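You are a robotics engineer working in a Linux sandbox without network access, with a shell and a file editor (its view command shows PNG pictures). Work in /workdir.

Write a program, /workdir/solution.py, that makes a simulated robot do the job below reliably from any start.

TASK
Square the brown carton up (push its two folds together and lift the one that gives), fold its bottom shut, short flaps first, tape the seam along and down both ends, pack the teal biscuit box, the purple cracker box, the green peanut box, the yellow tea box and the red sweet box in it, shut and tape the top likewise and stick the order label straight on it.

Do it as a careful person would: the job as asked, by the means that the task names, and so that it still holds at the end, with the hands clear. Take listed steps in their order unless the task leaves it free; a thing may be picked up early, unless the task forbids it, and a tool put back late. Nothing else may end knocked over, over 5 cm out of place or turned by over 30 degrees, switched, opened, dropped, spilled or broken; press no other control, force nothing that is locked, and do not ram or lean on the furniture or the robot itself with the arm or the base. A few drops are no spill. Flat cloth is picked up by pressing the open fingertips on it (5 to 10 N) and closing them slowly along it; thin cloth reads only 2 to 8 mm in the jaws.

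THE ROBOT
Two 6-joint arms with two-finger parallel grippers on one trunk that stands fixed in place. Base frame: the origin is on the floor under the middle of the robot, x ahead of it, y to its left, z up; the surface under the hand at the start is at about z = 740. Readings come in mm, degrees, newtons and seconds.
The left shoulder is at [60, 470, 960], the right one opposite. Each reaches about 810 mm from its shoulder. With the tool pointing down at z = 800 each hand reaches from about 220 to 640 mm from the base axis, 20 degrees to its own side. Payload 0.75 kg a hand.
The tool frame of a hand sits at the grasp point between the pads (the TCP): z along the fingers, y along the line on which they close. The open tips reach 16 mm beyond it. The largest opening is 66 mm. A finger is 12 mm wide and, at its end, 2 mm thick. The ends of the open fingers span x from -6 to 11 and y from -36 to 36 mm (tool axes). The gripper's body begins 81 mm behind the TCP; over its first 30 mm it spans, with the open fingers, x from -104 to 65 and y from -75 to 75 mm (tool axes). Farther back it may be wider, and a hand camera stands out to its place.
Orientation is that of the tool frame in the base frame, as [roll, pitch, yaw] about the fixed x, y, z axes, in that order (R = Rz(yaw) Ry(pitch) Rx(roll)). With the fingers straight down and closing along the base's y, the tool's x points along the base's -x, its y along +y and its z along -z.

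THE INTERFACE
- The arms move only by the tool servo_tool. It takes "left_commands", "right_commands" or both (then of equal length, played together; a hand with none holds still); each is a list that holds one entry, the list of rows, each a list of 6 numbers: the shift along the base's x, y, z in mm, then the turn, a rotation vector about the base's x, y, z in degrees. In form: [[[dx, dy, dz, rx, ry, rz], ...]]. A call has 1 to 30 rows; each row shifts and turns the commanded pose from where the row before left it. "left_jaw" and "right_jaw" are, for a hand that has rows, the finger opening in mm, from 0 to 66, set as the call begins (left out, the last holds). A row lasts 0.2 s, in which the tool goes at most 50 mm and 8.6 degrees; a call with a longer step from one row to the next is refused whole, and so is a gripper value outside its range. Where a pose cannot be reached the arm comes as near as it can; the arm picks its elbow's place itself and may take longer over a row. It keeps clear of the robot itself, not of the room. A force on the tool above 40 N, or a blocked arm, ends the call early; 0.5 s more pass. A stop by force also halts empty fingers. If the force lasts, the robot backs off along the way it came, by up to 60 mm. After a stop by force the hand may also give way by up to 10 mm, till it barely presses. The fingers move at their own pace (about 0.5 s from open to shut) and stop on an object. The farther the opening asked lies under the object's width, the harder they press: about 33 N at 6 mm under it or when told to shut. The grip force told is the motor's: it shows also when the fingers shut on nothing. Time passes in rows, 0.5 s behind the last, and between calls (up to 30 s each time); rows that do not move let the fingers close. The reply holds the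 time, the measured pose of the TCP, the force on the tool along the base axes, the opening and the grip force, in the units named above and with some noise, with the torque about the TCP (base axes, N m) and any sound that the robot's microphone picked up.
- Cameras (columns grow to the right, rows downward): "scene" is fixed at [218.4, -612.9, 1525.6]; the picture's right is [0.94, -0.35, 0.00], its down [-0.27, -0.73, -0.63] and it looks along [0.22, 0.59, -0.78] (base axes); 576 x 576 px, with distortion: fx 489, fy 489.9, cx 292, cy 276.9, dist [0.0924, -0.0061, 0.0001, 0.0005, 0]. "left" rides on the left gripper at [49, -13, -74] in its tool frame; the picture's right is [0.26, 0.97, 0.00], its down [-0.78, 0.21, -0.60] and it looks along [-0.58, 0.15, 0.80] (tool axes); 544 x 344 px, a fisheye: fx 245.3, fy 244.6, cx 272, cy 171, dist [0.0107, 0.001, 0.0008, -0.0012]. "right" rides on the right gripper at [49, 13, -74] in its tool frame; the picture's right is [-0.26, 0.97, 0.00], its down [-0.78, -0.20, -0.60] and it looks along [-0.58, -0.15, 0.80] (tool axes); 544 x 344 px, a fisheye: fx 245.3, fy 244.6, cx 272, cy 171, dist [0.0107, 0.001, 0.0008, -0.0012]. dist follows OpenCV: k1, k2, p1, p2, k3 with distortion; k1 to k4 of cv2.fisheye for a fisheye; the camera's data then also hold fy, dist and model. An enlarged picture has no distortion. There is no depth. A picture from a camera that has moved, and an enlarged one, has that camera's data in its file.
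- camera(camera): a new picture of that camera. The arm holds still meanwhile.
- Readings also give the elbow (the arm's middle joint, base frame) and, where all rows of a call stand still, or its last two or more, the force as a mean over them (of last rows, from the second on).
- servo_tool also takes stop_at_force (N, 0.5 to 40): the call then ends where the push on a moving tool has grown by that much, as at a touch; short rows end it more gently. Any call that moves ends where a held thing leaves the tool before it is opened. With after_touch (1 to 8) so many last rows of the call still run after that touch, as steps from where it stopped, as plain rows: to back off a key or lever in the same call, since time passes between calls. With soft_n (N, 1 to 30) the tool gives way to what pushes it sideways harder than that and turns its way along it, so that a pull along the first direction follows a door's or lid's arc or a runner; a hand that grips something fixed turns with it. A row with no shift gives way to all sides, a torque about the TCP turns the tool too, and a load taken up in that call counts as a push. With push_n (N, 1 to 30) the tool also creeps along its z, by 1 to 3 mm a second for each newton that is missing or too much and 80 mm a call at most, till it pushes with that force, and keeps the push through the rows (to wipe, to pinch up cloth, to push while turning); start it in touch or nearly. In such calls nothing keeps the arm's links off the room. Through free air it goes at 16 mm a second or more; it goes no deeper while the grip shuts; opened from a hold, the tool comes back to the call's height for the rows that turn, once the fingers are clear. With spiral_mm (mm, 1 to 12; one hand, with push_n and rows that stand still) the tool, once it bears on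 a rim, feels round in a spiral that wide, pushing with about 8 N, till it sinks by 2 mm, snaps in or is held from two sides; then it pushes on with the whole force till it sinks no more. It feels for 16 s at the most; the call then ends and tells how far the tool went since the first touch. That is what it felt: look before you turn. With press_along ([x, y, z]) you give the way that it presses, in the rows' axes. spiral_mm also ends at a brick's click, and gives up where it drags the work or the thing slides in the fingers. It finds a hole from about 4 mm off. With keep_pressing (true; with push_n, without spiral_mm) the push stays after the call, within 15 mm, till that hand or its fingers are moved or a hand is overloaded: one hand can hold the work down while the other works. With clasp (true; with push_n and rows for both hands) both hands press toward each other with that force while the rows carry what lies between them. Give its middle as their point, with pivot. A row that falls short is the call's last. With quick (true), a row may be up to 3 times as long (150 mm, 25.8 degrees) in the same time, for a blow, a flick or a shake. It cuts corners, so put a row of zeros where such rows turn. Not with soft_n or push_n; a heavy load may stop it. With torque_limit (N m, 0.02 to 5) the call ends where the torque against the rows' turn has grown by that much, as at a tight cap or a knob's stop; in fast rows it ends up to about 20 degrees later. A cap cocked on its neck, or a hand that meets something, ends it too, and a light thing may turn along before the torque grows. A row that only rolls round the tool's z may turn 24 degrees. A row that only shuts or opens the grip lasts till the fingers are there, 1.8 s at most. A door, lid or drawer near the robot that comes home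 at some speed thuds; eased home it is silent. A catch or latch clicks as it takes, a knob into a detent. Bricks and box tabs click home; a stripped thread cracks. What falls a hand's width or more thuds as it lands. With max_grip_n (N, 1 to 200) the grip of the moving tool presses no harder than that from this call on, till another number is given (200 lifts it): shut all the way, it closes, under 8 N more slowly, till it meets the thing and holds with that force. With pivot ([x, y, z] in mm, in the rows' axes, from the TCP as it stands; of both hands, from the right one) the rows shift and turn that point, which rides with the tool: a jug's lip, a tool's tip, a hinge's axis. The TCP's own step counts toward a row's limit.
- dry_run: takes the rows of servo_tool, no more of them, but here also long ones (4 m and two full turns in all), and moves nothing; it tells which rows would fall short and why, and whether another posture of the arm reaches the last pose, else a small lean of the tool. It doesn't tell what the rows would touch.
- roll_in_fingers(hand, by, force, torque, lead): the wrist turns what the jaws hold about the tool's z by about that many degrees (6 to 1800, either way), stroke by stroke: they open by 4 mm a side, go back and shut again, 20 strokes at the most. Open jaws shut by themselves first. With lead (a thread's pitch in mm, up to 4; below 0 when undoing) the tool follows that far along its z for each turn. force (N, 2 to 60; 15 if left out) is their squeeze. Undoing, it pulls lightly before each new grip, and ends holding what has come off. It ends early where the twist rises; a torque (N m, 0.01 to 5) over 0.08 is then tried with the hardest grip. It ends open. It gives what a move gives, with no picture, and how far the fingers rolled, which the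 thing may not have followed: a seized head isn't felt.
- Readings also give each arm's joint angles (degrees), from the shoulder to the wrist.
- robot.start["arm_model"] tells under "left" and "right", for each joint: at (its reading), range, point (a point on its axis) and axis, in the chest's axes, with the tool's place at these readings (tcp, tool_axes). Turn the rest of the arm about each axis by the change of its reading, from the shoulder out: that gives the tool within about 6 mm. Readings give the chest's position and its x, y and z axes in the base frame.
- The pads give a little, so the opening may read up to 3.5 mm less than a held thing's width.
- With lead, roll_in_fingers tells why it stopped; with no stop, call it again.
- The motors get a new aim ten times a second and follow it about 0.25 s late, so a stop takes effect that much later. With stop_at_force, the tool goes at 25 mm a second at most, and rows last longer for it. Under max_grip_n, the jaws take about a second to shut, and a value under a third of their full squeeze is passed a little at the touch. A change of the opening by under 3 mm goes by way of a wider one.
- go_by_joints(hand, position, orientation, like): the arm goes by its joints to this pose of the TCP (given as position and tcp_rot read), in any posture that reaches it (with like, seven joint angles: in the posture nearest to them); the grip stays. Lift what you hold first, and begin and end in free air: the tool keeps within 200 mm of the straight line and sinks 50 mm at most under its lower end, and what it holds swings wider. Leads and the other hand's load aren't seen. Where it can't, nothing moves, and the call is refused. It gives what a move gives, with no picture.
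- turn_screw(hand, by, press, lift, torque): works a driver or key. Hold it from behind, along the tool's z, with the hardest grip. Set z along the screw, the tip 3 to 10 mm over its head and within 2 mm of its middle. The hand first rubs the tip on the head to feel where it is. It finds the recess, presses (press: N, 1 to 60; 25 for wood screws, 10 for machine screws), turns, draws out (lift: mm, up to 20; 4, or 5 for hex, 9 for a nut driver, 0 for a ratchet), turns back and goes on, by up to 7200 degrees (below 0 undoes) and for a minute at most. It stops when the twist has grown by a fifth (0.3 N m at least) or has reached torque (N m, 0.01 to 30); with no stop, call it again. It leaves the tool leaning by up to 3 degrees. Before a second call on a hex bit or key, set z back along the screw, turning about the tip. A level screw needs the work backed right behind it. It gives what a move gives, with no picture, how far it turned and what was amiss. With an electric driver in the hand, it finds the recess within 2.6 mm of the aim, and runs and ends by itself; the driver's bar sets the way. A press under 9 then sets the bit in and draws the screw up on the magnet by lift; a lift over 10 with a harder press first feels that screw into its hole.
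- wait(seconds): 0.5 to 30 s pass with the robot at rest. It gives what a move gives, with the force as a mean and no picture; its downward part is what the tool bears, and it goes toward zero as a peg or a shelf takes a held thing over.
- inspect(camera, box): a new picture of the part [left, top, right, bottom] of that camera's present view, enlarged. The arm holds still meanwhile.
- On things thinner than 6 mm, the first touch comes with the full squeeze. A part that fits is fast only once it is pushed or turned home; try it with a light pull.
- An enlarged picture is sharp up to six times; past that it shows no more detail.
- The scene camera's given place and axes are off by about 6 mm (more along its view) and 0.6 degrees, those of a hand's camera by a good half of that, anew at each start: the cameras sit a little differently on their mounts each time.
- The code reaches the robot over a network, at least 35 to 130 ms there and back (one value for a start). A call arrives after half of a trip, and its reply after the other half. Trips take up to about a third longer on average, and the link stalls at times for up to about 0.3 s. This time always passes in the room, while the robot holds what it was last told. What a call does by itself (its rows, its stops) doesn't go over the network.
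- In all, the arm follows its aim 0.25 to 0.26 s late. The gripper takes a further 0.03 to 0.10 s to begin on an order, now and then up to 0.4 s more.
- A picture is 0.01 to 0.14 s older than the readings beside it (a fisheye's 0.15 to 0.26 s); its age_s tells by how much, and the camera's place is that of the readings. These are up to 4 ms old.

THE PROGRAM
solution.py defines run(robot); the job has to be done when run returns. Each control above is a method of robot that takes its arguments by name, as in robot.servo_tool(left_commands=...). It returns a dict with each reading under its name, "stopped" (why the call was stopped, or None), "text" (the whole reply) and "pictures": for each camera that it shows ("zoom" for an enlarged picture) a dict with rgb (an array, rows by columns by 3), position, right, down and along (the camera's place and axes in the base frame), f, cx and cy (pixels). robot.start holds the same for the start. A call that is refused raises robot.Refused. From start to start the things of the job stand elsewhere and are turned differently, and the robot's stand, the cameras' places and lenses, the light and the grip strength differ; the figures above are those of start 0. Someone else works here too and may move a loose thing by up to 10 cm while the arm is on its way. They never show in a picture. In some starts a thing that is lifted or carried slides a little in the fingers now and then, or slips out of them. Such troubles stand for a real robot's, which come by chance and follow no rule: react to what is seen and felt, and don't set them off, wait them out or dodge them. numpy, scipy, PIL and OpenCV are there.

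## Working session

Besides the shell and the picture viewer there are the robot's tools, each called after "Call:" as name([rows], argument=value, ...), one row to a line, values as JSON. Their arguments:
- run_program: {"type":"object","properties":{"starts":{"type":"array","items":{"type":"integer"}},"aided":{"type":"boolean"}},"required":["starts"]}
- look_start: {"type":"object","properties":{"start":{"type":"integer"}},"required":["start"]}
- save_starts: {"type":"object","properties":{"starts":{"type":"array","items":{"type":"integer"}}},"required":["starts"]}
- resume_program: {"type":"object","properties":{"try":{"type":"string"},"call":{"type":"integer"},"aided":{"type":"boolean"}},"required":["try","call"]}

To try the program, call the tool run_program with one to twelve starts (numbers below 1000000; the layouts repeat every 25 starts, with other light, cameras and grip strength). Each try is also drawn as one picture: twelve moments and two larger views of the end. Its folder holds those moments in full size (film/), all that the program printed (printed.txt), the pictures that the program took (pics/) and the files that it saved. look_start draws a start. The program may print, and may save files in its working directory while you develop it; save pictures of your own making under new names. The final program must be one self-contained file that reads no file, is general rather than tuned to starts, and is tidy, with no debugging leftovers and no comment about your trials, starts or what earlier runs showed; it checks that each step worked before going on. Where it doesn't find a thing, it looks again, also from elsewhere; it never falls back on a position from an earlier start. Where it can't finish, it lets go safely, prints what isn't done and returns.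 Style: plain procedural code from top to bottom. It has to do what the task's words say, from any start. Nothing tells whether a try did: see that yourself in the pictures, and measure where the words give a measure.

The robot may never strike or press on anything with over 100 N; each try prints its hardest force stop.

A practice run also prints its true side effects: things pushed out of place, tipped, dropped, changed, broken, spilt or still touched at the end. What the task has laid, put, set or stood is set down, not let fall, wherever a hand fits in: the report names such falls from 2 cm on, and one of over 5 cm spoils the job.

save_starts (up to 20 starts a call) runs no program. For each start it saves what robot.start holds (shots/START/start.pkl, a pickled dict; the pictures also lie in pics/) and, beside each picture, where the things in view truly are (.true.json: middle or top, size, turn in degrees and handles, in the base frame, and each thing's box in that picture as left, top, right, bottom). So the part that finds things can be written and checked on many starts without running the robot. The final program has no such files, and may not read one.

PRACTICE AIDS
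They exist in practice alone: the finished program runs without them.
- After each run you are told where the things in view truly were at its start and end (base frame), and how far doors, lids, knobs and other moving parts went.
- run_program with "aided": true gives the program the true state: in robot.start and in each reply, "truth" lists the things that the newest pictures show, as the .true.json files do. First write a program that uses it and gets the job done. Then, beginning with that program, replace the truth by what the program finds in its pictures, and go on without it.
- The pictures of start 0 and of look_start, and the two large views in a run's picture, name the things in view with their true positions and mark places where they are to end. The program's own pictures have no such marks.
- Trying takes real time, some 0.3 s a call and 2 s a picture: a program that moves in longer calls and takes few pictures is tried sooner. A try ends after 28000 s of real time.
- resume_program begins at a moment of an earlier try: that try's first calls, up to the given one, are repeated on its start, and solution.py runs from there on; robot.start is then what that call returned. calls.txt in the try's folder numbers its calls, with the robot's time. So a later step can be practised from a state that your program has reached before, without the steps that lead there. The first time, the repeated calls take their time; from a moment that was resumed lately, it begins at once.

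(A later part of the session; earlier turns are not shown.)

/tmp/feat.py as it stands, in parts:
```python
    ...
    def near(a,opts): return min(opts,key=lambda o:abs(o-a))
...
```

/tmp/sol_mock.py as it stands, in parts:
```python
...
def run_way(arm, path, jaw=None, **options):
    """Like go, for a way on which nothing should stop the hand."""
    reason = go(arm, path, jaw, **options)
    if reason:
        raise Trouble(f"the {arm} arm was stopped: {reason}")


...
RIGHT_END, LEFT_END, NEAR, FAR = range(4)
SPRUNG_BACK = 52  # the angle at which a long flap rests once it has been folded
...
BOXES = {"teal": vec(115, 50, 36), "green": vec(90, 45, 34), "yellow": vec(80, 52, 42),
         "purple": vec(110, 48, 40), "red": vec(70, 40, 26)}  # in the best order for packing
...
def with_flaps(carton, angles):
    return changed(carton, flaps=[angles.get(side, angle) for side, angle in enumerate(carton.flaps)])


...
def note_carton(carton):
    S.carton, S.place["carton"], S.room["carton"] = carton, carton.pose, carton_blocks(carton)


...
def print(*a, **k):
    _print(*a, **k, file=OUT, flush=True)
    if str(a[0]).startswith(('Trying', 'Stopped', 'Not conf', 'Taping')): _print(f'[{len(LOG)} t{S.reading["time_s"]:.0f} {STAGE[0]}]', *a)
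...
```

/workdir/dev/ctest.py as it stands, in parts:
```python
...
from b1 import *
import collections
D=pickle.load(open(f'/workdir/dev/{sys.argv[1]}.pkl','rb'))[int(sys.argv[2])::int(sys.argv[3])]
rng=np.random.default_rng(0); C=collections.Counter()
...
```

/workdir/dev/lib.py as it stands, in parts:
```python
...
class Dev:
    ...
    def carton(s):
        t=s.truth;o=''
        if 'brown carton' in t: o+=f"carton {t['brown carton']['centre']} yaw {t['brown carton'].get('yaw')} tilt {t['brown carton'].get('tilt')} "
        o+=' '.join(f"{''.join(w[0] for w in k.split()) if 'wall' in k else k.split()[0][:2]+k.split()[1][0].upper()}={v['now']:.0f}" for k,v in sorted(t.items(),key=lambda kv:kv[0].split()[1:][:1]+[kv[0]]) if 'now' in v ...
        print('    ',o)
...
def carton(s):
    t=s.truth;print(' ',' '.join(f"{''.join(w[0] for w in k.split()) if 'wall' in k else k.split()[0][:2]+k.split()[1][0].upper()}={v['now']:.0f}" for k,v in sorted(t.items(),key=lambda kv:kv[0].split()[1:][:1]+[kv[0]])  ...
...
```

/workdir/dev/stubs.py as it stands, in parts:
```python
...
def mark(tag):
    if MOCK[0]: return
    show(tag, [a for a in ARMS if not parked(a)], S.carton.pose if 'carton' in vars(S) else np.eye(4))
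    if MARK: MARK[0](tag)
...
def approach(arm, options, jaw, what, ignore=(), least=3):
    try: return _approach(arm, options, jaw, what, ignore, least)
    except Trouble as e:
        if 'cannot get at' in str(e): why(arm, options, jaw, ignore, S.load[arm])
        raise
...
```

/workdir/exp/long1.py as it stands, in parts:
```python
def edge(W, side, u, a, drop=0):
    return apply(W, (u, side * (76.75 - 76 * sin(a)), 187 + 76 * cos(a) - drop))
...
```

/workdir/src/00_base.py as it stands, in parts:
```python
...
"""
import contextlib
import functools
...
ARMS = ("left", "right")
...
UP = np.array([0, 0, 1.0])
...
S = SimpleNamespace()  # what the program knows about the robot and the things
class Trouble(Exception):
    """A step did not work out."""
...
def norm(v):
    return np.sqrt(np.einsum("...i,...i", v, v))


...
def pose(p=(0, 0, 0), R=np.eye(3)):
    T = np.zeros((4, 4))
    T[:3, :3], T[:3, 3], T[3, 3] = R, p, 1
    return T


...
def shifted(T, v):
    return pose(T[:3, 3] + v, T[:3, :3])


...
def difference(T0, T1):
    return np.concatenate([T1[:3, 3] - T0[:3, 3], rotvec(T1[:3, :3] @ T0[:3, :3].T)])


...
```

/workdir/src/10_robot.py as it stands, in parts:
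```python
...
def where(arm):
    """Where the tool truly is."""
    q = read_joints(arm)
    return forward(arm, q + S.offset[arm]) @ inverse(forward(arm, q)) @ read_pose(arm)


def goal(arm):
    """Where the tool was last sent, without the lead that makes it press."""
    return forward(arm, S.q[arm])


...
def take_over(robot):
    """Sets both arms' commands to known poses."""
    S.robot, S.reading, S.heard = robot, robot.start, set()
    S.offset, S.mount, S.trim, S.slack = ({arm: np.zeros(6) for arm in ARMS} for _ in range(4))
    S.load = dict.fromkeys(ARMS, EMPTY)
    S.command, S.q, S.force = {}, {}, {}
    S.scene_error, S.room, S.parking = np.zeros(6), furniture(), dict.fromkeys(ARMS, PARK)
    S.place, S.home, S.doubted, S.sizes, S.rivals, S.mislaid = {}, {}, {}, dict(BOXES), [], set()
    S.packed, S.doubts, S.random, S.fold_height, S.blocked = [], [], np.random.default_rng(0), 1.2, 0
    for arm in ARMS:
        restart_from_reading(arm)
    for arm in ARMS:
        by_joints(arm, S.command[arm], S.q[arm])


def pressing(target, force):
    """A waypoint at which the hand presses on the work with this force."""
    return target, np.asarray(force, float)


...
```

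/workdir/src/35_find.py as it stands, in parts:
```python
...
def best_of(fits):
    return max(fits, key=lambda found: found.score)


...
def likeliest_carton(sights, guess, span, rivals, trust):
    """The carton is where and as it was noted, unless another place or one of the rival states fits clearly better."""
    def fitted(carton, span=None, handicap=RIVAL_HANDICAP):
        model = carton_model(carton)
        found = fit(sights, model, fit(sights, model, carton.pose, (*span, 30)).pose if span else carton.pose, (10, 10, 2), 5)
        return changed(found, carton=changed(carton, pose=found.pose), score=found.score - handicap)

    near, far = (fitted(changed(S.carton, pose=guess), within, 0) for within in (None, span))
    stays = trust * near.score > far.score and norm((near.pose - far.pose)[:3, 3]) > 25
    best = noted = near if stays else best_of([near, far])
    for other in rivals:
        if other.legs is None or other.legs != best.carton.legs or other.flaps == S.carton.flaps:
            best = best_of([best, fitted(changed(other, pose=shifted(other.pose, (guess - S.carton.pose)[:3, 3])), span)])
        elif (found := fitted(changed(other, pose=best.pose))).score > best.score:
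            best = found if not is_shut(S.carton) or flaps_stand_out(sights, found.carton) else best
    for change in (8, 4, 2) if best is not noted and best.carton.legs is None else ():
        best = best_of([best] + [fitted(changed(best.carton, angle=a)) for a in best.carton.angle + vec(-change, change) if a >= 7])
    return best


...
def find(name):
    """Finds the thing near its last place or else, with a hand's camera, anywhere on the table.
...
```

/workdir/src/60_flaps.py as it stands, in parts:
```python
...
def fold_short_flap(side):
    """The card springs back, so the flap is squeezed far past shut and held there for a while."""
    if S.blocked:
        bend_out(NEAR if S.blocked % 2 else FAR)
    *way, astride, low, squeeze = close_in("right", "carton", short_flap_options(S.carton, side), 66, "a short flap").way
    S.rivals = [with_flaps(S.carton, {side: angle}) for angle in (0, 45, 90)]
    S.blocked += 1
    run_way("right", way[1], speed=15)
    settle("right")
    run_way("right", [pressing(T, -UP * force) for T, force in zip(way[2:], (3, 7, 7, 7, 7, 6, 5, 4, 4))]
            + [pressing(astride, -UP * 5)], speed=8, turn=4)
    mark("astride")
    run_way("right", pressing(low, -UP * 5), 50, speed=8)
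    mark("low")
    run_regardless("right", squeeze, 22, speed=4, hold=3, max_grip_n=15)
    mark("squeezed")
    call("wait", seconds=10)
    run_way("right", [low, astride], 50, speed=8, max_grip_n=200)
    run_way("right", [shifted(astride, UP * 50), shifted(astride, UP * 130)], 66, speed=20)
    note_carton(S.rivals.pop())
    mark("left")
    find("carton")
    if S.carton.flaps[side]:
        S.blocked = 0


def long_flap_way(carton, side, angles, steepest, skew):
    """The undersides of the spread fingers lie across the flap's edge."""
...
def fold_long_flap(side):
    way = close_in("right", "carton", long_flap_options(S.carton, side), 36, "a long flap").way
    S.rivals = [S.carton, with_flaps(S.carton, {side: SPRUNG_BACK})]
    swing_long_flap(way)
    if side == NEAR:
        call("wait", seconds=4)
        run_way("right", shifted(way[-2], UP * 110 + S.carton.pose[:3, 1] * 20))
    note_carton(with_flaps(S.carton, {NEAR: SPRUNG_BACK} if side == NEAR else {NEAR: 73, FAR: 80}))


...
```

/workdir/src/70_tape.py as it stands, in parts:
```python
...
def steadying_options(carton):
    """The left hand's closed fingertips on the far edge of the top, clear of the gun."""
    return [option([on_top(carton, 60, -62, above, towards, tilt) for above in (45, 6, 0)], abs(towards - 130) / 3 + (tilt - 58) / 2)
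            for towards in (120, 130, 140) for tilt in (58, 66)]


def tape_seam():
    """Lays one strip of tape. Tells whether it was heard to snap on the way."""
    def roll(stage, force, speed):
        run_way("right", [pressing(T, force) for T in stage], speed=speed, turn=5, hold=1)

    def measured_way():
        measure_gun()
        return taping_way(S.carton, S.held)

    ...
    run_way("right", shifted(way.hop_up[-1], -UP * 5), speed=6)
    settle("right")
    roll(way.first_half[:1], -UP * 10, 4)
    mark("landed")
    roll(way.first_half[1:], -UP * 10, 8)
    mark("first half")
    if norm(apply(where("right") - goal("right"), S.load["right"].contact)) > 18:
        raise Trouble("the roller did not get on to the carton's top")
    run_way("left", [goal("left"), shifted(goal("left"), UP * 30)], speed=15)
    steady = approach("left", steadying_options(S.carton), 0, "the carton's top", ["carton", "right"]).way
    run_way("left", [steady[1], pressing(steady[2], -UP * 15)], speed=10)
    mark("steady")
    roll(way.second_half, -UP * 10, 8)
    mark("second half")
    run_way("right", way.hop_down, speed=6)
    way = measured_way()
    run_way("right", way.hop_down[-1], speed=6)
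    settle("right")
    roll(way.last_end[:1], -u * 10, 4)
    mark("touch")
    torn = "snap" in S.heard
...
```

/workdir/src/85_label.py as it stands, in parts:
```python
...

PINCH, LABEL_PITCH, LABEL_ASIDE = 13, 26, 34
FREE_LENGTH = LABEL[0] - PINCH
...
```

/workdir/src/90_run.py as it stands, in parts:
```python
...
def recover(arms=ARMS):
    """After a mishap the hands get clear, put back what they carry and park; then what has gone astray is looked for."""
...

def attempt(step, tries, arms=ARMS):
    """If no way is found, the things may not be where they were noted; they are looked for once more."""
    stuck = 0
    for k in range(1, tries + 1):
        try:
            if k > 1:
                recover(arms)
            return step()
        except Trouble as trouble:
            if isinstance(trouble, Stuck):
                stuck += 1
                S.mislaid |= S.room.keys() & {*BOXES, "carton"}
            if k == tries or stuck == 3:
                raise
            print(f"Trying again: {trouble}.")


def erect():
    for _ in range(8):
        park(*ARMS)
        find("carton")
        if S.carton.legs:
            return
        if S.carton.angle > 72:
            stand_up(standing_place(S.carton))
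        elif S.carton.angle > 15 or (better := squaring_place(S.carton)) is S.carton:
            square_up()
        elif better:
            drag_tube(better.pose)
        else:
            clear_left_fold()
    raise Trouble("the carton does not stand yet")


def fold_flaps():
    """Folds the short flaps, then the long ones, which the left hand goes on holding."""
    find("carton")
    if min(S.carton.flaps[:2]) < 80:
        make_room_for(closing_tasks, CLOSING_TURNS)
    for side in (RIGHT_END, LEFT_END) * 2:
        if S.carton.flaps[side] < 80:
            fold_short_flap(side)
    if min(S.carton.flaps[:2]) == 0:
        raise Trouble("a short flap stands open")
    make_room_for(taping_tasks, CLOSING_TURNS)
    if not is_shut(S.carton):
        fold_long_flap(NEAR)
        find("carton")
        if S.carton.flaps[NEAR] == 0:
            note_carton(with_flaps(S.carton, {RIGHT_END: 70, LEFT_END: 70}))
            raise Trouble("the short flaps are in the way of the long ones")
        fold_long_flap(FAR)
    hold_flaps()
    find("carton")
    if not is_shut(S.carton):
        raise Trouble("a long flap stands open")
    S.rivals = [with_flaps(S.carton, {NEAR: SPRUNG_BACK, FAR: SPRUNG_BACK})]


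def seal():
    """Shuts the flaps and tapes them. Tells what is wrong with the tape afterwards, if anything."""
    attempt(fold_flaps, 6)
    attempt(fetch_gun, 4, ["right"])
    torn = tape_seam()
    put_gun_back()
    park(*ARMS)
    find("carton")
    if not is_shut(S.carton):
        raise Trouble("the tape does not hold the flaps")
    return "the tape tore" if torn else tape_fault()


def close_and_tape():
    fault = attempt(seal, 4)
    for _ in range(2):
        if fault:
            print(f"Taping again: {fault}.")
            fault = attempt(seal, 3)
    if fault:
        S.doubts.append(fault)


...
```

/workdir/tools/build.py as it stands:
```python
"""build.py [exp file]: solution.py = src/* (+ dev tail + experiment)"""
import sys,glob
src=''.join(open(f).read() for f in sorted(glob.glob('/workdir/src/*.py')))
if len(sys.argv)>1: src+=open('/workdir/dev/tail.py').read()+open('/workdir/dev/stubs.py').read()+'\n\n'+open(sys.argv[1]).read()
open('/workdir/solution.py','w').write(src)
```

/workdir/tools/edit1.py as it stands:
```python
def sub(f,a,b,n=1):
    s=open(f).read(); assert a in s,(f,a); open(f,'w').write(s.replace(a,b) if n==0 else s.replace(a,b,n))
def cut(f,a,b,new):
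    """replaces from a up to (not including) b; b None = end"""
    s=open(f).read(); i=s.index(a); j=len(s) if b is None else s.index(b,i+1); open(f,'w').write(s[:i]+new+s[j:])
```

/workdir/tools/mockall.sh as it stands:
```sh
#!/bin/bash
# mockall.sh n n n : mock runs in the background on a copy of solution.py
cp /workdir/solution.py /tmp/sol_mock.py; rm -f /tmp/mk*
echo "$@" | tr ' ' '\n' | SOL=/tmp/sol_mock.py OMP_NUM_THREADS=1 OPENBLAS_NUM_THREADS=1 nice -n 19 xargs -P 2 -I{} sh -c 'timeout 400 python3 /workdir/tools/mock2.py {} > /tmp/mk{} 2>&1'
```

```bash
cd /workdir; cp -r src old/src_1225; cat > /tmp/e.py <<'E'
exec(open('/workdir/tools/edit1.py').read())
sub('35_find.py','''    stays = trust * near.score > far.score and norm((near.pose - far.pose)[:3, 3]) > 25
    best = noted = near if stays else best_of([near, far])
''','''    gap = norm(difference(near.pose, far.pose) * (1, 1, 1, 0, 0, 3)) / 25
    best = noted = near if max(near.score, near.score * min(trust, 1 + gap ** 2)) > far.score else far
''')
sub('60_flaps.py','''for angle in (0, 45, 90)]
    S.blocked += 1''','''for angle in (0, 45)]
    S.blocked += 1''')
sub('60_flaps.py','''    mark("low")
''','''    mark("low")
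    if (where("right") - low)[2, 3] > 14:
        raise Trouble("the fingers did not get astride a short flap")
''')
sub('60_flaps.py','''    note_carton(S.rivals.pop())
''','''    note_carton(with_flaps(S.carton, {side: 90}))
''')
sub('60_flaps.py','''    S.rivals = [S.carton, with_flaps(S.carton, {side: SPRUNG_BACK})]
    swing''','''    S.rivals, S.jammed = [S.carton, with_flaps(S.carton, {side: SPRUNG_BACK})], side == NEAR
    swing''')
sub('90_run.py','''    find("carton")
    if min(S.carton.flaps[:2]) < 80:
''','''    find("carton")
    if S.jammed and S.carton.flaps[NEAR] == 0:  # the short flaps must be in its way
        note_carton(with_flaps(S.carton, {RIGHT_END: 70, LEFT_END: 70}))
    S.jammed = False
    if min(S.carton.flaps[:2]) < 80:
''')
sub('90_run.py','''            note_carton(with_flaps(S.carton, {RIGHT_END: 70, LEFT_END: 70}))
            raise Trouble("the short flaps are in the way of the long ones")
''','''            raise Trouble("the near flap did not fold")
''')
cut('90_run.py','def attempt(','def erect','''def attempt(step, tries, arms=ARMS):
    """Repeats the step till it works or has failed this often in the whole job.

    If no way is found, the things may not be where they were noted; they are looked for once more.
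    """
    stuck = 0
    for again in itertools.count():
        try:
            if again:
                recover(arms)
            return step()
        except Trouble as trouble:
            S.failures[step] += 1
            if isinstance(trouble, Stuck):
                stuck += 1
                S.mislaid |= S.room.keys() & {*BOXES, "carton"}
            if S.failures[step] >= tries or stuck == 3:
                raise
            print(f"Trying again: {trouble}.")


''')
sub('90_run.py','attempt(fold_flaps, 6)','attempt(fold_flaps, 9)')
sub('90_run.py','attempt(fetch_gun, 4,','attempt(fetch_gun, 6,')
sub('90_run.py','''    fault = attempt(seal, 4)
    for _ in range(2):
        if fault:
            print(f"Taping again: {fault}.")
            fault = attempt(seal, 3)
''','''    fault = attempt(seal, 5)
    for _ in range(2):
        if fault:
            print(f"Taping again: {fault}.")
            fault = attempt(seal, 5)
''')
sub('10_robot.py','''    S.packed, S.doubts, S.random, S.fold_height, S.blocked = [], [], np.random.default_rng(0), 1.2, 0
''','''    S.packed, S.doubts, S.failures, S.random = [], [], collections.Counter(), np.random.default_rng(0)
    S.fold_height, S.blocked, S.jammed = 1.2, 0, False
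''')
sub('00_base.py','import contextlib','import collections\nimport contextlib')
sub('70_tape.py','''    run_way("left", [goal("left"), shifted(goal("left"), UP * 30)], speed=15)
    steady = approach("left", steadying_options(S.carton), 0, "the carton's top", ["carton", "right"]).way
    run_way("left", [steady[1], pressing(steady[2], -UP * 15)], speed=10)
    mark("steady")
''','''    steady = steady_carton()
''')
sub('70_tape.py','''def tape_seam():''','''def steady_carton():
    """The left hand makes way for the gun and presses the carton down; further in, if it slips off the edge. Returns its way."""
    run_way("left", [goal("left"), shifted(goal("left"), UP * 30)], speed=15)
    first = approach("left", steadying_options(S.carton), 0, "the carton's top", ["carton", "right"]).way
    for inwards in (0, 13, 24):
        if inwards:
            run_way("left", [goal("left"), shifted(goal("left"), UP * 30)], speed=12)
        way = [shifted(T, S.carton.pose[:3, 1] * inwards) for T in first]
        run_way("left", [shifted(way[2], UP * 25), way[1], pressing(way[2], -UP * 15)], speed=10)
        mark("steady")
        if (where("left") - way[2])[2, 3] > -10:
            break
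    return way


def tape_seam():''')
sub('85_label.py','= 13, 26, 34','= 13, 26, 32')
E
cd src; python3 /tmp/e.py; cd ..; cat tools/edit1.py | head -20; head -30 src/00_base.py; grep -n 'mark(' src/*.py | grep -v '^\S*\s*mark("[a-z ]*")$'; which pyflakes flake8 pylint ruff; cat dev/stubs.py | grep -n '^def\|^[A-Za-z_]* *='; grep -n '^def\|^[A-Za-z_]* *=' dev/tail.py
```

```text
def sub(f,a,b,n=1):
    s=open(f).read(); assert a in s,(f,a); open(f,'w').write(s.replace(a,b) if n==0 else s.replace(a,b,n))
def cut(f,a,b,new):
    """replaces from a up to (not including) b; b None = end"""
    s=open(f).read(); i=s.index(a); j=len(s) if b is None else s.index(b,i+1); open(f,'w').write(s[:i]+new+s[j:])
"""Erects a carton, tapes its bottom, packs five boxes, tapes its top and labels it.

Units are mm, degrees and newtons. A pose is a 4x4 matrix in the base frame.
"""
import collections
import contextlib
import functools
import heapq
import itertools
import math
import re
from types import SimpleNamespace

import cv2
import numpy as np
from scipy.sparse import coo_matrix
from scipy.sparse.csgraph import connected_components, dijkstra
from scipy.spatial import cKDTree
from scipy.spatial.transform import Rotation

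TABLE = 740.0
ARMS = ("left", "right")
MIRROR = {"left": -1.0, "right": 1.0}
SHOULDER = {"left": np.array([60.0, 470, 960]), "right": np.array([60.0, -470, 960])}
UPPER_ARM, FOREARM, HAND, ELBOW_OFFSET = 305.94, 300.0, 199.7, 11.31
JOINT_LOW = np.array([-175, -104, ELBOW_OFFSET, -175, -105, -175.0])
JOINT_HIGH = np.array([175, 72.5, 168, 175, 112, 175.0])
STIFFNESS = np.array([62, 220, 230, 60, 100, 20.0])  # N m per radian
SAG = np.array([0, 0.15, 0.15, 0.68, 0.43, 0])  # degrees per N m of the arm's own weight
FRICTION = np.array([0.18, 0.5, 0.42, 0.25, 0.2, 0.25])  # degrees of lag
src/40_square.py:180:    mark(f"landed {above}")
src/40_square.py:196:        mark(f"opening {angle} {f:.0f} {finger_distance():.1f}")
4:def felt(arm): return np.array(S.reading[arm + "_contact_force"], float)
5:def mark(tag):
9:MARK = []
10:def true_carton():
18:def true_place(name):
21:def bshow():
25:def mock_width(arm):
31:def why(arm, options, jaw, ignore=(), load=EMPTY, n=6):
43:_approach = approach
44:def approach(arm, options, jaw, what, ignore=(), least=3):
49:def true_tube():
56:def layout_room(n):
63:def idle(n):
6:LOG = []
7:TRUTH = {}
8:MOCK = [False]
9:_call = call
10:def snapshot(): return {k: v if k in ('scene', 'random') else dict(v) if k in ('room', 'load') else copy.deepcopy(v) for k, v in vars(S).items() if k != 'robot'}
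11:def note(r):
14:def call(name, **kw):
18:def save_log():
23:FIRST = [None]
25:def resume(robot, run, n):
34:def show(tag='', arms=ARMS, W=np.eye(4)):
44:def logfile(run, name='log2.pkl'): return (glob.glob(f'/workdir/runs/{run}/{name}') or sorted(glob.glob(f'/workdir/runs/{run}*/{name}')))[0]
45:def resume_old(robot, run, n):
55:KP = {'brown carton': (0, 0, -76.75), 'back wall': (0, 0, 76.75), 'left wall': (0, 111.75, 0), 'right wall': (0, -111.75, 0)}
58:def carton_truth():
63:def work(K):
66:def kshow():
71:SCENE = []
72:def zoom(p, size=400):
79:_spell = spell_out
80:def spell_out(starts, paths, speed, turn):
89:QUIET = [False]
90:def gun_truth():
94:def gshow():which: no pyflakes in (/usr/local/sbin:/usr/local/bin:/usr/sbin:/usr/bin:/sbin:/bin)
which: no flake8 in (/usr/local/sbin:/usr/local/bin:/usr/sbin:/usr/bin:/sbin:/bin)
which: no pylint in (/usr/local/sbin:/usr/local/bin:/usr/sbin:/usr/bin:/sbin:/bin)
which: no ruff in (/usr/local/sbin:/usr/local/bin:/usr/sbin:/usr/bin:/sbin:/bin)
```

```bash
cd /workdir; cat > tools/clean.py <<'E'
"""solution.py = src without marks; reports undefined and unused names"""
import glob,re,ast,builtins,collections
src=''.join(open(f).read() for f in sorted(glob.glob('/workdir/src/*.py')))
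src=re.sub(r'(?m)^ *mark\(f?".*"\)\n','',src)
open('/workdir/solution.py','w').write(src)
tree=ast.parse(src); top=set()
for n in tree.body:
    if isinstance(n,(ast.FunctionDef,ast.ClassDef)):
        if n.name in top: print('twice',n.name)
        top.add(n.name)
    elif isinstance(n,(ast.Import,ast.ImportFrom)): top|={a.asname or a.name for a in n.names}
    else: top|={x.id for x in ast.walk(n) if isinstance(x,ast.Name) and isinstance(x.ctx,ast.Store)}
used={x.id for x in ast.walk(tree) if isinstance(x,ast.Name) and isinstance(x.ctx,ast.Load)}
print('unused globals',top-used)
for n in tree.body:
    if isinstance(n,ast.FunctionDef):
        st={x.id for x in ast.walk(n) if isinstance(x,ast.Name) and not isinstance(x.ctx,ast.Load)}|{x.arg for x in ast.walk(n) if isinstance(x,ast.arg)}|{x.name for x in ast.walk(n) if isinstance(x,(ast.FunctionDef,ast.ExceptHandler)) and x is not n and x.name}
        ld={x.id for x in ast.walk(n) if isinstance(x,ast.Name) and isinstance(x.ctx,ast.Load)}
        if u:=ld-st-top-set(dir(builtins)): print('UNDEFINED',n.name,u)
        if u:=st-ld-{'_'}: print('unused',n.name,u)
at=collections.defaultdict(set)
for x in ast.walk(tree):
    if isinstance(x,ast.Attribute) and isinstance(x.value,ast.Name) and x.value.id=='S': at[x.attr].add(type(x.ctx).__name__)
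print('S attrs odd',{k:v for k,v in at.items() if len(v)<2})
print(len(src.splitlines()),'lines; longest',max(map(len,src.splitlines())),'; prints',len(re.findall(r'print\(',src)),'; mark',src.count('mark('))
E
python3 tools/build.py exp/full.py; (tools/mockall.sh 4 11 > /tmp/m1.txt 2>&1 &); sleep 1; python3 tools/clean.py; sed -n 5,9p dev/stubs.py; sed -n 43,48p dev/stubs.py; sed -n 10,22p dev/tail.py; sed -n 79,88p dev/tail.py; cat src/40_square.py
```

```text
unused globals {'run', 'cKDTree', 'rays'}
UNDEFINED clear_left_fold {'carry_nearer'}
S attrs odd {}
2791 lines; longest 147 ; prints 4 ; mark 0
def mark(tag):
    if MOCK[0]: return
    show(tag, [a for a in ARMS if not parked(a)], S.carton.pose if 'carton' in vars(S) else np.eye(4))
    if MARK: MARK[0](tag)
MARK = []
_approach = approach
def approach(arm, options, jaw, what, ignore=(), least=3):
    try: return _approach(arm, options, jaw, what, ignore, least)
    except Trouble as e:
        if 'cannot get at' in str(e): why(arm, options, jaw, ignore, S.load[arm])
        raise
def snapshot(): return {k: v if k in ('scene', 'random') else dict(v) if k in ('room', 'load') else copy.deepcopy(v) for k, v in vars(S).items() if k != 'robot'}
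def note(r):
    if 'truth' in r:
        TRUTH.clear(); TRUTH.update({t['name'].replace('brown carton ', ''): t for t in r['truth']})
def call(name, **kw):
    r = _call(name, **kw); note(r); LOG.append((name, kw, {**r, 'pictures': {k: {a: b for a, b in p.items() if a != 'rgb'} for k, p in r.get('pictures', {}).items()}}, snapshot()))
    if r.get('stopped'): print(f'  [{len(LOG)}] STOP', r['stopped'])
    return r
def save_log():
    if hasattr(S, 'scene'):
        for e in LOG:
            if 'scene' in e[3]: e[3]['scene'].maps = {}
    if not MOCK[0] and hasattr(S, 'robot'): pickle.dump((FIRST[0] or S.robot.start, LOG), open('log2.pkl', 'wb'))
_spell = spell_out
def spell_out(starts, paths, speed, turn):
    rows = _spell(starts, paths, speed, turn)
    for a in rows if MOCK[0] and 'room' in vars(S) and not QUIET[0] else ():
        o = ''; other = ARMS[a == 'left']
        for name, blocks in {**S.room, **({} if other in rows else {other: arm_blocks(other, S.q[other], opening(other))})}.items():
            st = stacked(blocks); c = min(clearance(a, r[0], st, opening(a), S.load[a]) for r in rows[a])
            if c < 8 and not (name == 'carton' and c > -1.9 and c < 8 and any(norm(r[1]) for r in rows[a])): o += f' {name} {c:.0f}'
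        if o: print(f'   call {len(LOG) + 1} {a}:{o}')
    return rows


# ---------------------------------------------------------------- squaring the carton up
# The flat carton gives only if the fingertips' edges bear on the folds right between the two layers of card;
# pressed higher or lower, it lifts as a whole.

TIP_CORNERS = np.array([(x, y, 16) for x in (-3, 8) for y in (-2, 2)], float)
FINGER_SIDE = vec(-5.4, 0, 9.8)
OPENING = ((2, 12), (7, 17), (14, 20), (24, 18), (32, 11), (40, 7), (50, 5), (60, 4), (70, 4), (82, 3))  # angle, squeeze
LANDING_GAP, OVERFOLDING = 7, (88, 100, 112, 124, 135)


def shoved(angle, give):
    """How far the carton has gone to the right by this angle. At first the right hand shoves it up to the left one."""
    return give * np.interp(angle, (40, 82), (0, 1)) - LANDING_GAP


def opening_angles(tube):
    return [tube.angle] + [angle for angle, _ in OPENING if angle > tube.angle + 3]


@functools.cache
def leaning_away(angle, towards, least, roll):
    """The left hand's steepest orientation in which its body clears the wall at this angle."""
    for tilt in range(least, 50, 3):
        R = aim(towards, tilt, roll)
        body = apply(tip(vec(0, 0, 0), R), surface(hand_blocks("left")))
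        if (body[body[:, 2] < 160 * sin(angle)] @ vec(0, sin(angle), cos(angle))).min(initial=0) > -4:
            break
    return R


def left_fold_way(tube, give, along, towards, tilt, roll):
    """The closed fingertips stand against the left fold and lean away from the wall as it rises."""
    def at(angle, gap=0.0):
        R = leaning_away(min(round(angle, -1) + 10, 85), towards, tilt, roll)
        corners, height = TIP_CORNERS @ R.T, np.interp(angle, (40, 50, 82), (0, 4, 10) if give else (0, 0, 0))
        fold = 110 + CARD * sin(angle) - height * cos(angle) - shoved(angle, give)
        return tube.pose @ pose(vec(along, fold + gap, height) - (0, corners[:, 1].min(), corners[:, 2].min()), R)

    landing = at(tube.angle)
    return [shifted(landing, UP * 70), landing, *map(at, opening_angles(tube)), shifted(at(82, 30), UP * 70)]


def right_fold_way(tube, give, along, towards, first_tilt, last_tilt):
    """The side of the closed fingers takes the right fold up, leans over it, and presses it on past square and back."""
    def at(angle, gap=0.0):
        tilt = np.interp(angle, (24, 45, 62, 82, 112, 135), (first_tilt, 2, -16, -25, -27, last_tilt))
        R = ry(-np.interp(angle, (100, 135), (0, 20))) @ aim(np.interp(angle, (24, 100), (towards, 85)), tilt)
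        height = 2 * CARD + 150 * sin(angle) - np.interp(tube.angle, (4, 10), (0, 5))
        return tube.pose @ tip(vec(along, -110 - 150 * cos(angle) - shoved(angle, give) - gap, height), R, FINGER_SIDE)

    landing = at(tube.angle, 2 * LANDING_GAP + 1)
    past = map(at, opening_angles(tube) + [*OVERFOLDING, 120, 100, 85])
    return [shifted(landing, UP * 70), landing, *past, shifted(at(85, 40), UP * 50)]


def right_fold_options(tube):
    options = []
    for give, along, towards, first, last in itertools.product((0, 50, 100, 150), (-10, -36, 25), (85, 72), (23, 17), (-27, -12)):
        cost = give / 12 + abs(along + 15) / 10 + (85 - towards) / 8 + (23 - first) / 4 + (last + 27) / 3
        options.append(option(right_fold_way(tube, give, along, towards, first, last), cost, give=give, along=along))
    return options


def left_fold_options(tube, give, middle):
    options = []
    for along, towards, roll in itertools.product((42, 20, -2, -24, -44), (-100, -86, -72, -60), (0, 180)):
        cost = abs(along - middle - 15) / 10 + ((towards + 86) / 11) ** 2 + roll / 120
        options.append(option(left_fold_way(tube, give, along, towards, 22 if roll else 25, roll), cost))
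    return options


def squaring_score(tube):
    right = choose("right", right_fold_options(tube), 0, ["carton", "table", "left"], least=2)
    left = right and choose("left", left_fold_options(tube, right.give, right.along), 0, ["carton", "table", "right"], least=2)
    return min(left.score, right.score) if left else -math.inf


def dragging_options(arm, tube, place):
    """A hand's fingertips press on the flat carton, near the fold on its side, and take it along."""
    options, spots = [], (90, 50, 10) if arm == "left" else (-200, -160, -120)
    for (k, across), along, swing, tilt in itertools.product(enumerate(spots), (0, -36, 36, -80), (0, -25, 25), (16, 30, 44, 55)):
        point = apply(tube.pose, (along, across, 9 if arm == "left" else 12))
        press = tip(point, aim(heading(point - SHOULDER[arm]) + swing, tilt))
        end = place @ inverse(tube.pose) @ press
        options.append(option([shifted(press, UP * 45), press, end, shifted(end, UP * 45)], 5 * k + (abs(along) + abs(swing) + tilt) / 15))
    return options


def can_drag(tube, place):
    return all(choose(arm, dragging_options(arm, tube, place), 0, ["carton", *ARMS]) for arm in ARMS)


def squaring_place(tube):
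    """The flat carton where it lies or, if the hands hardly get at its folds there, at a better place nearby, if any."""
    best, best_score, places = tube, squaring_score(tube), []
    turns = [turn for turn in range(-32, 33, 8) if abs(turn) < 10 or abs(turn_of(tube.pose) + turn) < 12]
    for x, y, turn in itertools.product((20, 0, -35, -70), (0, -15, 15, -30, 30, -45, 55), turns) if best_score < 6 else ():
        step = vec(x, y, 0, 0, 0, turn)
        swept = [placed(stepped(tube.pose, step * t), [between((-132, -260, 0), (132, 110, 12))])[0] for t in (0.5, 1)]
        moved = changed(tube, pose=stepped(tube.pose, step))
        if free_round("carton", swept) > 9 and apply(moved.pose, (0, -75, 0))[0] > 335:
            places.append((3 + norm(step[:3]) / 20 + abs(turn) / 8, moved))
    for cost, moved in sorted(places, key=lambda entry: entry[0]):
        if best_score < 12 - cost and (score := min(squaring_score(moved), 14) - cost) > best_score and can_drag(tube, moved.pose):
            best, best_score = moved, score
    return best if best_score > -math.inf else None


def clear_left_fold():
    """Carries the box that lies nearest to the left fold elsewhere."""
    name = min(BOXES, key=lambda name: norm(S.place[name][:3, 3] - apply(S.carton.pose, (0, 130, 0))))
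    S.room["kept free"] = placed(S.carton.pose, [between((-132, -260, -8), (132, 160, 0))])
    try:
        if not carry_nearer(name, ARMS):
            raise Trouble("the hands cannot get at the carton's folds")
    finally:
        del S.room["kept free"]


def drag_tube(place):
    """The soft arms trail behind, so they are led on till the fingertips have gone all the way."""
    ways = [approach(arm, dragging_options(arm, S.carton, place), 0, "the flat carton", ["carton"]).way for arm in ARMS]
    _, starts, ends, aways = look_again("carton") @ np.array(ways).swapaxes(0, 1)

    def hands_at(poses, leads=(0, 0), force=7):
        both(*(pressing(shifted(T, lead), -UP * force) for T, lead in zip(poses, leads)), speed=9, turn=3, hold=1)
        return np.array([(T - where(arm))[:3, 3] * (1, 1, 0) for arm, T in zip(ARMS, poses)])

    both(*(shifted(T, UP * 12) for T in starts), speed=20)
    settle(*ARMS)
    at_rest, leads = hands_at(starts), np.zeros((2, 3))
    mark("pressed")
    for _ in range(4):
        lags = hands_at(ends, leads) - at_rest
        mark("dragged")
        if norm(lags).max() < 3:
            break
        leads = np.clip(leads + lags, -25, 25)
    hands_at(ends, -lags)
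    both(*([shifted(T, -lag - UP * 45), shifted(T, -lag)] for T, lag in zip(aways, lags)), speed=15)
    note_carton(changed(S.carton, pose=place))


def touch_down(targets):
    """Lowers the fingertips till something holds them up. Tells for each hand how far above its target that is."""
    above = dict.fromkeys(targets, 2.5)
    for k in range(5):
        before = above
        both(*(pressing(shifted(targets[arm], UP * (before[arm] - 2.5)), -UP * 3) if arm in targets else None for arm in ARMS), speed=6, hold=1)
        above = {arm: where(arm)[2, 3] - targets[arm][2, 3] for arm in targets}
        if k and all(before[arm] - above[arm] < 1 for arm in targets):
            break
    return above


def most_force(arm, direction):
    """The force that the soft arm can bring up without its command running too far ahead."""
    rest, pushing = (servo_pose(arm, S.q[arm], direction * newtons, 0, 0) for newtons in (0, 10))
    return 10 * 47 / norm((pushing - rest)[:3, 3])


def finger_distance():
    return norm(apply(where("left"), FINGERTIP) - apply(where("right"), FINGER_SIDE))


def square_up():
    """Squeezes the two folds and lifts the right one. The card springs back, so it is folded past square and held."""
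    best = approach("right", right_fold_options(S.carton), 0, "the right fold", ["carton", "table"], least=-3)
    left = approach("left", left_fold_options(S.carton, best.give, best.along), 0, "the left fold", ["carton", "table"], least=-3).way
    correction = look_again("carton")
    left, right = correction @ left, correction @ best.way
    tube, S.rivals = S.carton, [changed(S.carton, angle=angle) for angle in (2, 25, 45, 65, 90)]
    across, angles, flat = tube.pose[:3, 1], opening_angles(tube), tube.angle < 5
    both(shifted(left[1], UP * 18), shifted(right[1], UP * 18), speed=20)
    settle(*ARMS)
    lowest = shifted(right[1], UP * (TABLE - apply(right[1], TIP_CORNERS)[:, 2].min()))
    above = touch_down({"left": left[1], **({"right": lowest} if flat else {})})
    mark(f"landed {above}")
    if max(above.values()) > 6:
        raise Trouble("a fingertip did not come down beside the fold")
    left = [shifted(T, UP * above["left"]) for T in left]
    right = [shifted(T, UP * (above["right"] + S.fold_height) * flat) for T in right] if flat else right
    both(pressing(left[1], -UP * 5), [shifted(right[1], UP), shifted(right[1], across * 3)], speed=5)
    settle("right", within=0.7)
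    run_way("right", pressing(right[2], across * 5), speed=5, hold=2)
    mark("shoved")
    left, right = ([shifted(T, (where(arm) - way[2])[:3, 3] * (1, 1, 0)) for T in way] for arm, way in zip(ARMS, (left, right)))
    line = unit((apply(left[2], FINGERTIP) - apply(right[2], FINGER_SIDE)) * (1, 1, 0))
    squeezes = np.minimum(np.interp(angles, *zip(*OPENING)), most_force("right", line))
    for k, (angle, f) in enumerate(zip(angles, squeezes)):
        down = 3 + 0.4 * f if angle < 45 or not best.give else 0
        both(pressing(left[2 + k], -line * min(0.7 * f + 1, most_force("left", line)) - UP * down),
             pressing(right[2 + k], line * f - UP * (2 if angle < 5 else max(0, angle - 24) * f / 40)), speed=7, turn=4, hold=k == 0)
        mark(f"opening {angle} {f:.0f} {finger_distance():.1f}")
        if k == 0:
            closed = finger_distance()
        if flat and angle <= 24 and finger_distance() < 355:
            S.fold_height -= 1.4
            raise Trouble("a fingertip slid over the fold")
        if flat and angle == 24 and finger_distance() > closed - 4:
            S.fold_height += 1
            both(pressing(left[2], -line * 4 - UP * 5), pressing(right[2], line * 5), speed=12)
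            raise Trouble("the carton lifted without opening")
    square, *past, back1, back2, back3, away = right[2 + len(angles):]
    run_way("right", pressing(square, across * 3 - UP * 14), speed=8, hold=1)
    mark("pressed")
    run_way("left", left[-1], speed=20)
    S.room["carton"] = placed(tube.pose, [between((-132, -114 - best.give, 0), (132, 120 - best.give, 157))])
    park("left")
    for T in past:
        run_way("right", pressing(T, across - UP * 10), speed=10, turn=3)
        mark("past")
    call("wait", seconds=8)
    run_way("right", [back1, back2, back3, away], speed=12)
    mark("squared")
    note_carton(lying(tube.pose @ pose((0, LANDING_GAP - best.give, 0)), 90))


# ---------------------------------------------------------------- standing it bottom up

HALF_TUBE = HEIGHT / 2 + LEGS
TUBE = 2 * vec(HALF_TUBE, HALF_LONG, HALF_WIDE)


def flap_grasp(oblique, pitch):
    """The fingers above and below the upper bottom flap, relative to the tube's middle."""
    return about((-108, 0, 76.75), ry(pitch)) @ pose((-108, -15, 76.75), frame((cos(oblique), sin(oblique), 0), (0, 0, -1)))


def standing_options(tube, place):
    """Lifted, the tube comes into line with the fingers. It may land leaning, to rock upright between the loosened fingers."""
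    def held_at(angle, share, above, pull):
        K = stepped(tube.pose, difference(tube.pose, place @ pose(R=rz(-90))) * share) @ pose((-HALF_WIDE * share, 0, above))
        K = K @ pose(R=ry(angle)) @ pose((-HALF_TUBE * share, 0, HALF_WIDE))
        return shifted(K, (-pull * sin(180 * share), 0, HALF_TUBE * (1 - share) * sin(angle)))

    options = []
    for oblique, pitch, pull, lean in itertools.product((0, 20, 35), (15, 25), (0, 40), (0, 9, 18)):
        grasp, inline = tube.pose @ pose(UP * HALF_WIDE) @ flap_grasp(oblique, pitch), flap_grasp(oblique, -3)
        swing = [held_at((90 - lean) * t, t, above, pull) @ flap_grasp(oblique, np.interp(t, (0, 0.45), (pitch, -3)))
                 for t, above in ((0, 22), (0.22, 24), (0.45, 24), (0.67, 24), (0.84, 24), (1, 18), (1, 0))]
        upright = pose((held_at(90, 1, 0, 0) @ inline)[:3, 3], swing[-1][:3, :3])
        room = free_round("carton", [block(T @ inverse(inline), TUBE) for T in swing[2:]])
        if room > 3:
            cost = abs(oblique - 20) / 8 + (pitch - 15) / 3 + pull / 20 + lean / 4 + max(0, 20 - room)
            options.append(option([grasp @ pose((0, 0, -60)), grasp, *swing, upright, upright @ pose((0, 0, -62))], cost, to_tool=inverse(inline)))
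    return options


def stand_up(place):
    best = close_in("right", "carton", standing_options(S.carton, place), 50, "the bottom flap")
    _, grasp, *swing, down, upright, away = best.way
    S.rivals = [S.carton, changed(S.carton, angle=50), standing(place, LEGS)]
    settle("right", within=3)
    run_way("right", grasp, speed=18)
    run_way("right", grasp, 0, hold=3)
    mark("pinched")
    S.load["right"] = load_of("carton", [block(best.to_tool, TUBE)], 1.5, best.to_tool[:3, 3])
    run_way("right", swing, speed=13, turn=5)
    settle("right", within=3)
    mark("swung")
    run_way("right", down, speed=6, hold=1)
    mark("down")
    S.load["right"] = EMPTY
    run_way("right", [down, down, upright], 26, speed=7)
    run_way("right", upright, 54, hold=1)
    mark("upright")
    run_way("right", away, speed=15)
    note_carton(S.rivals.pop())
```

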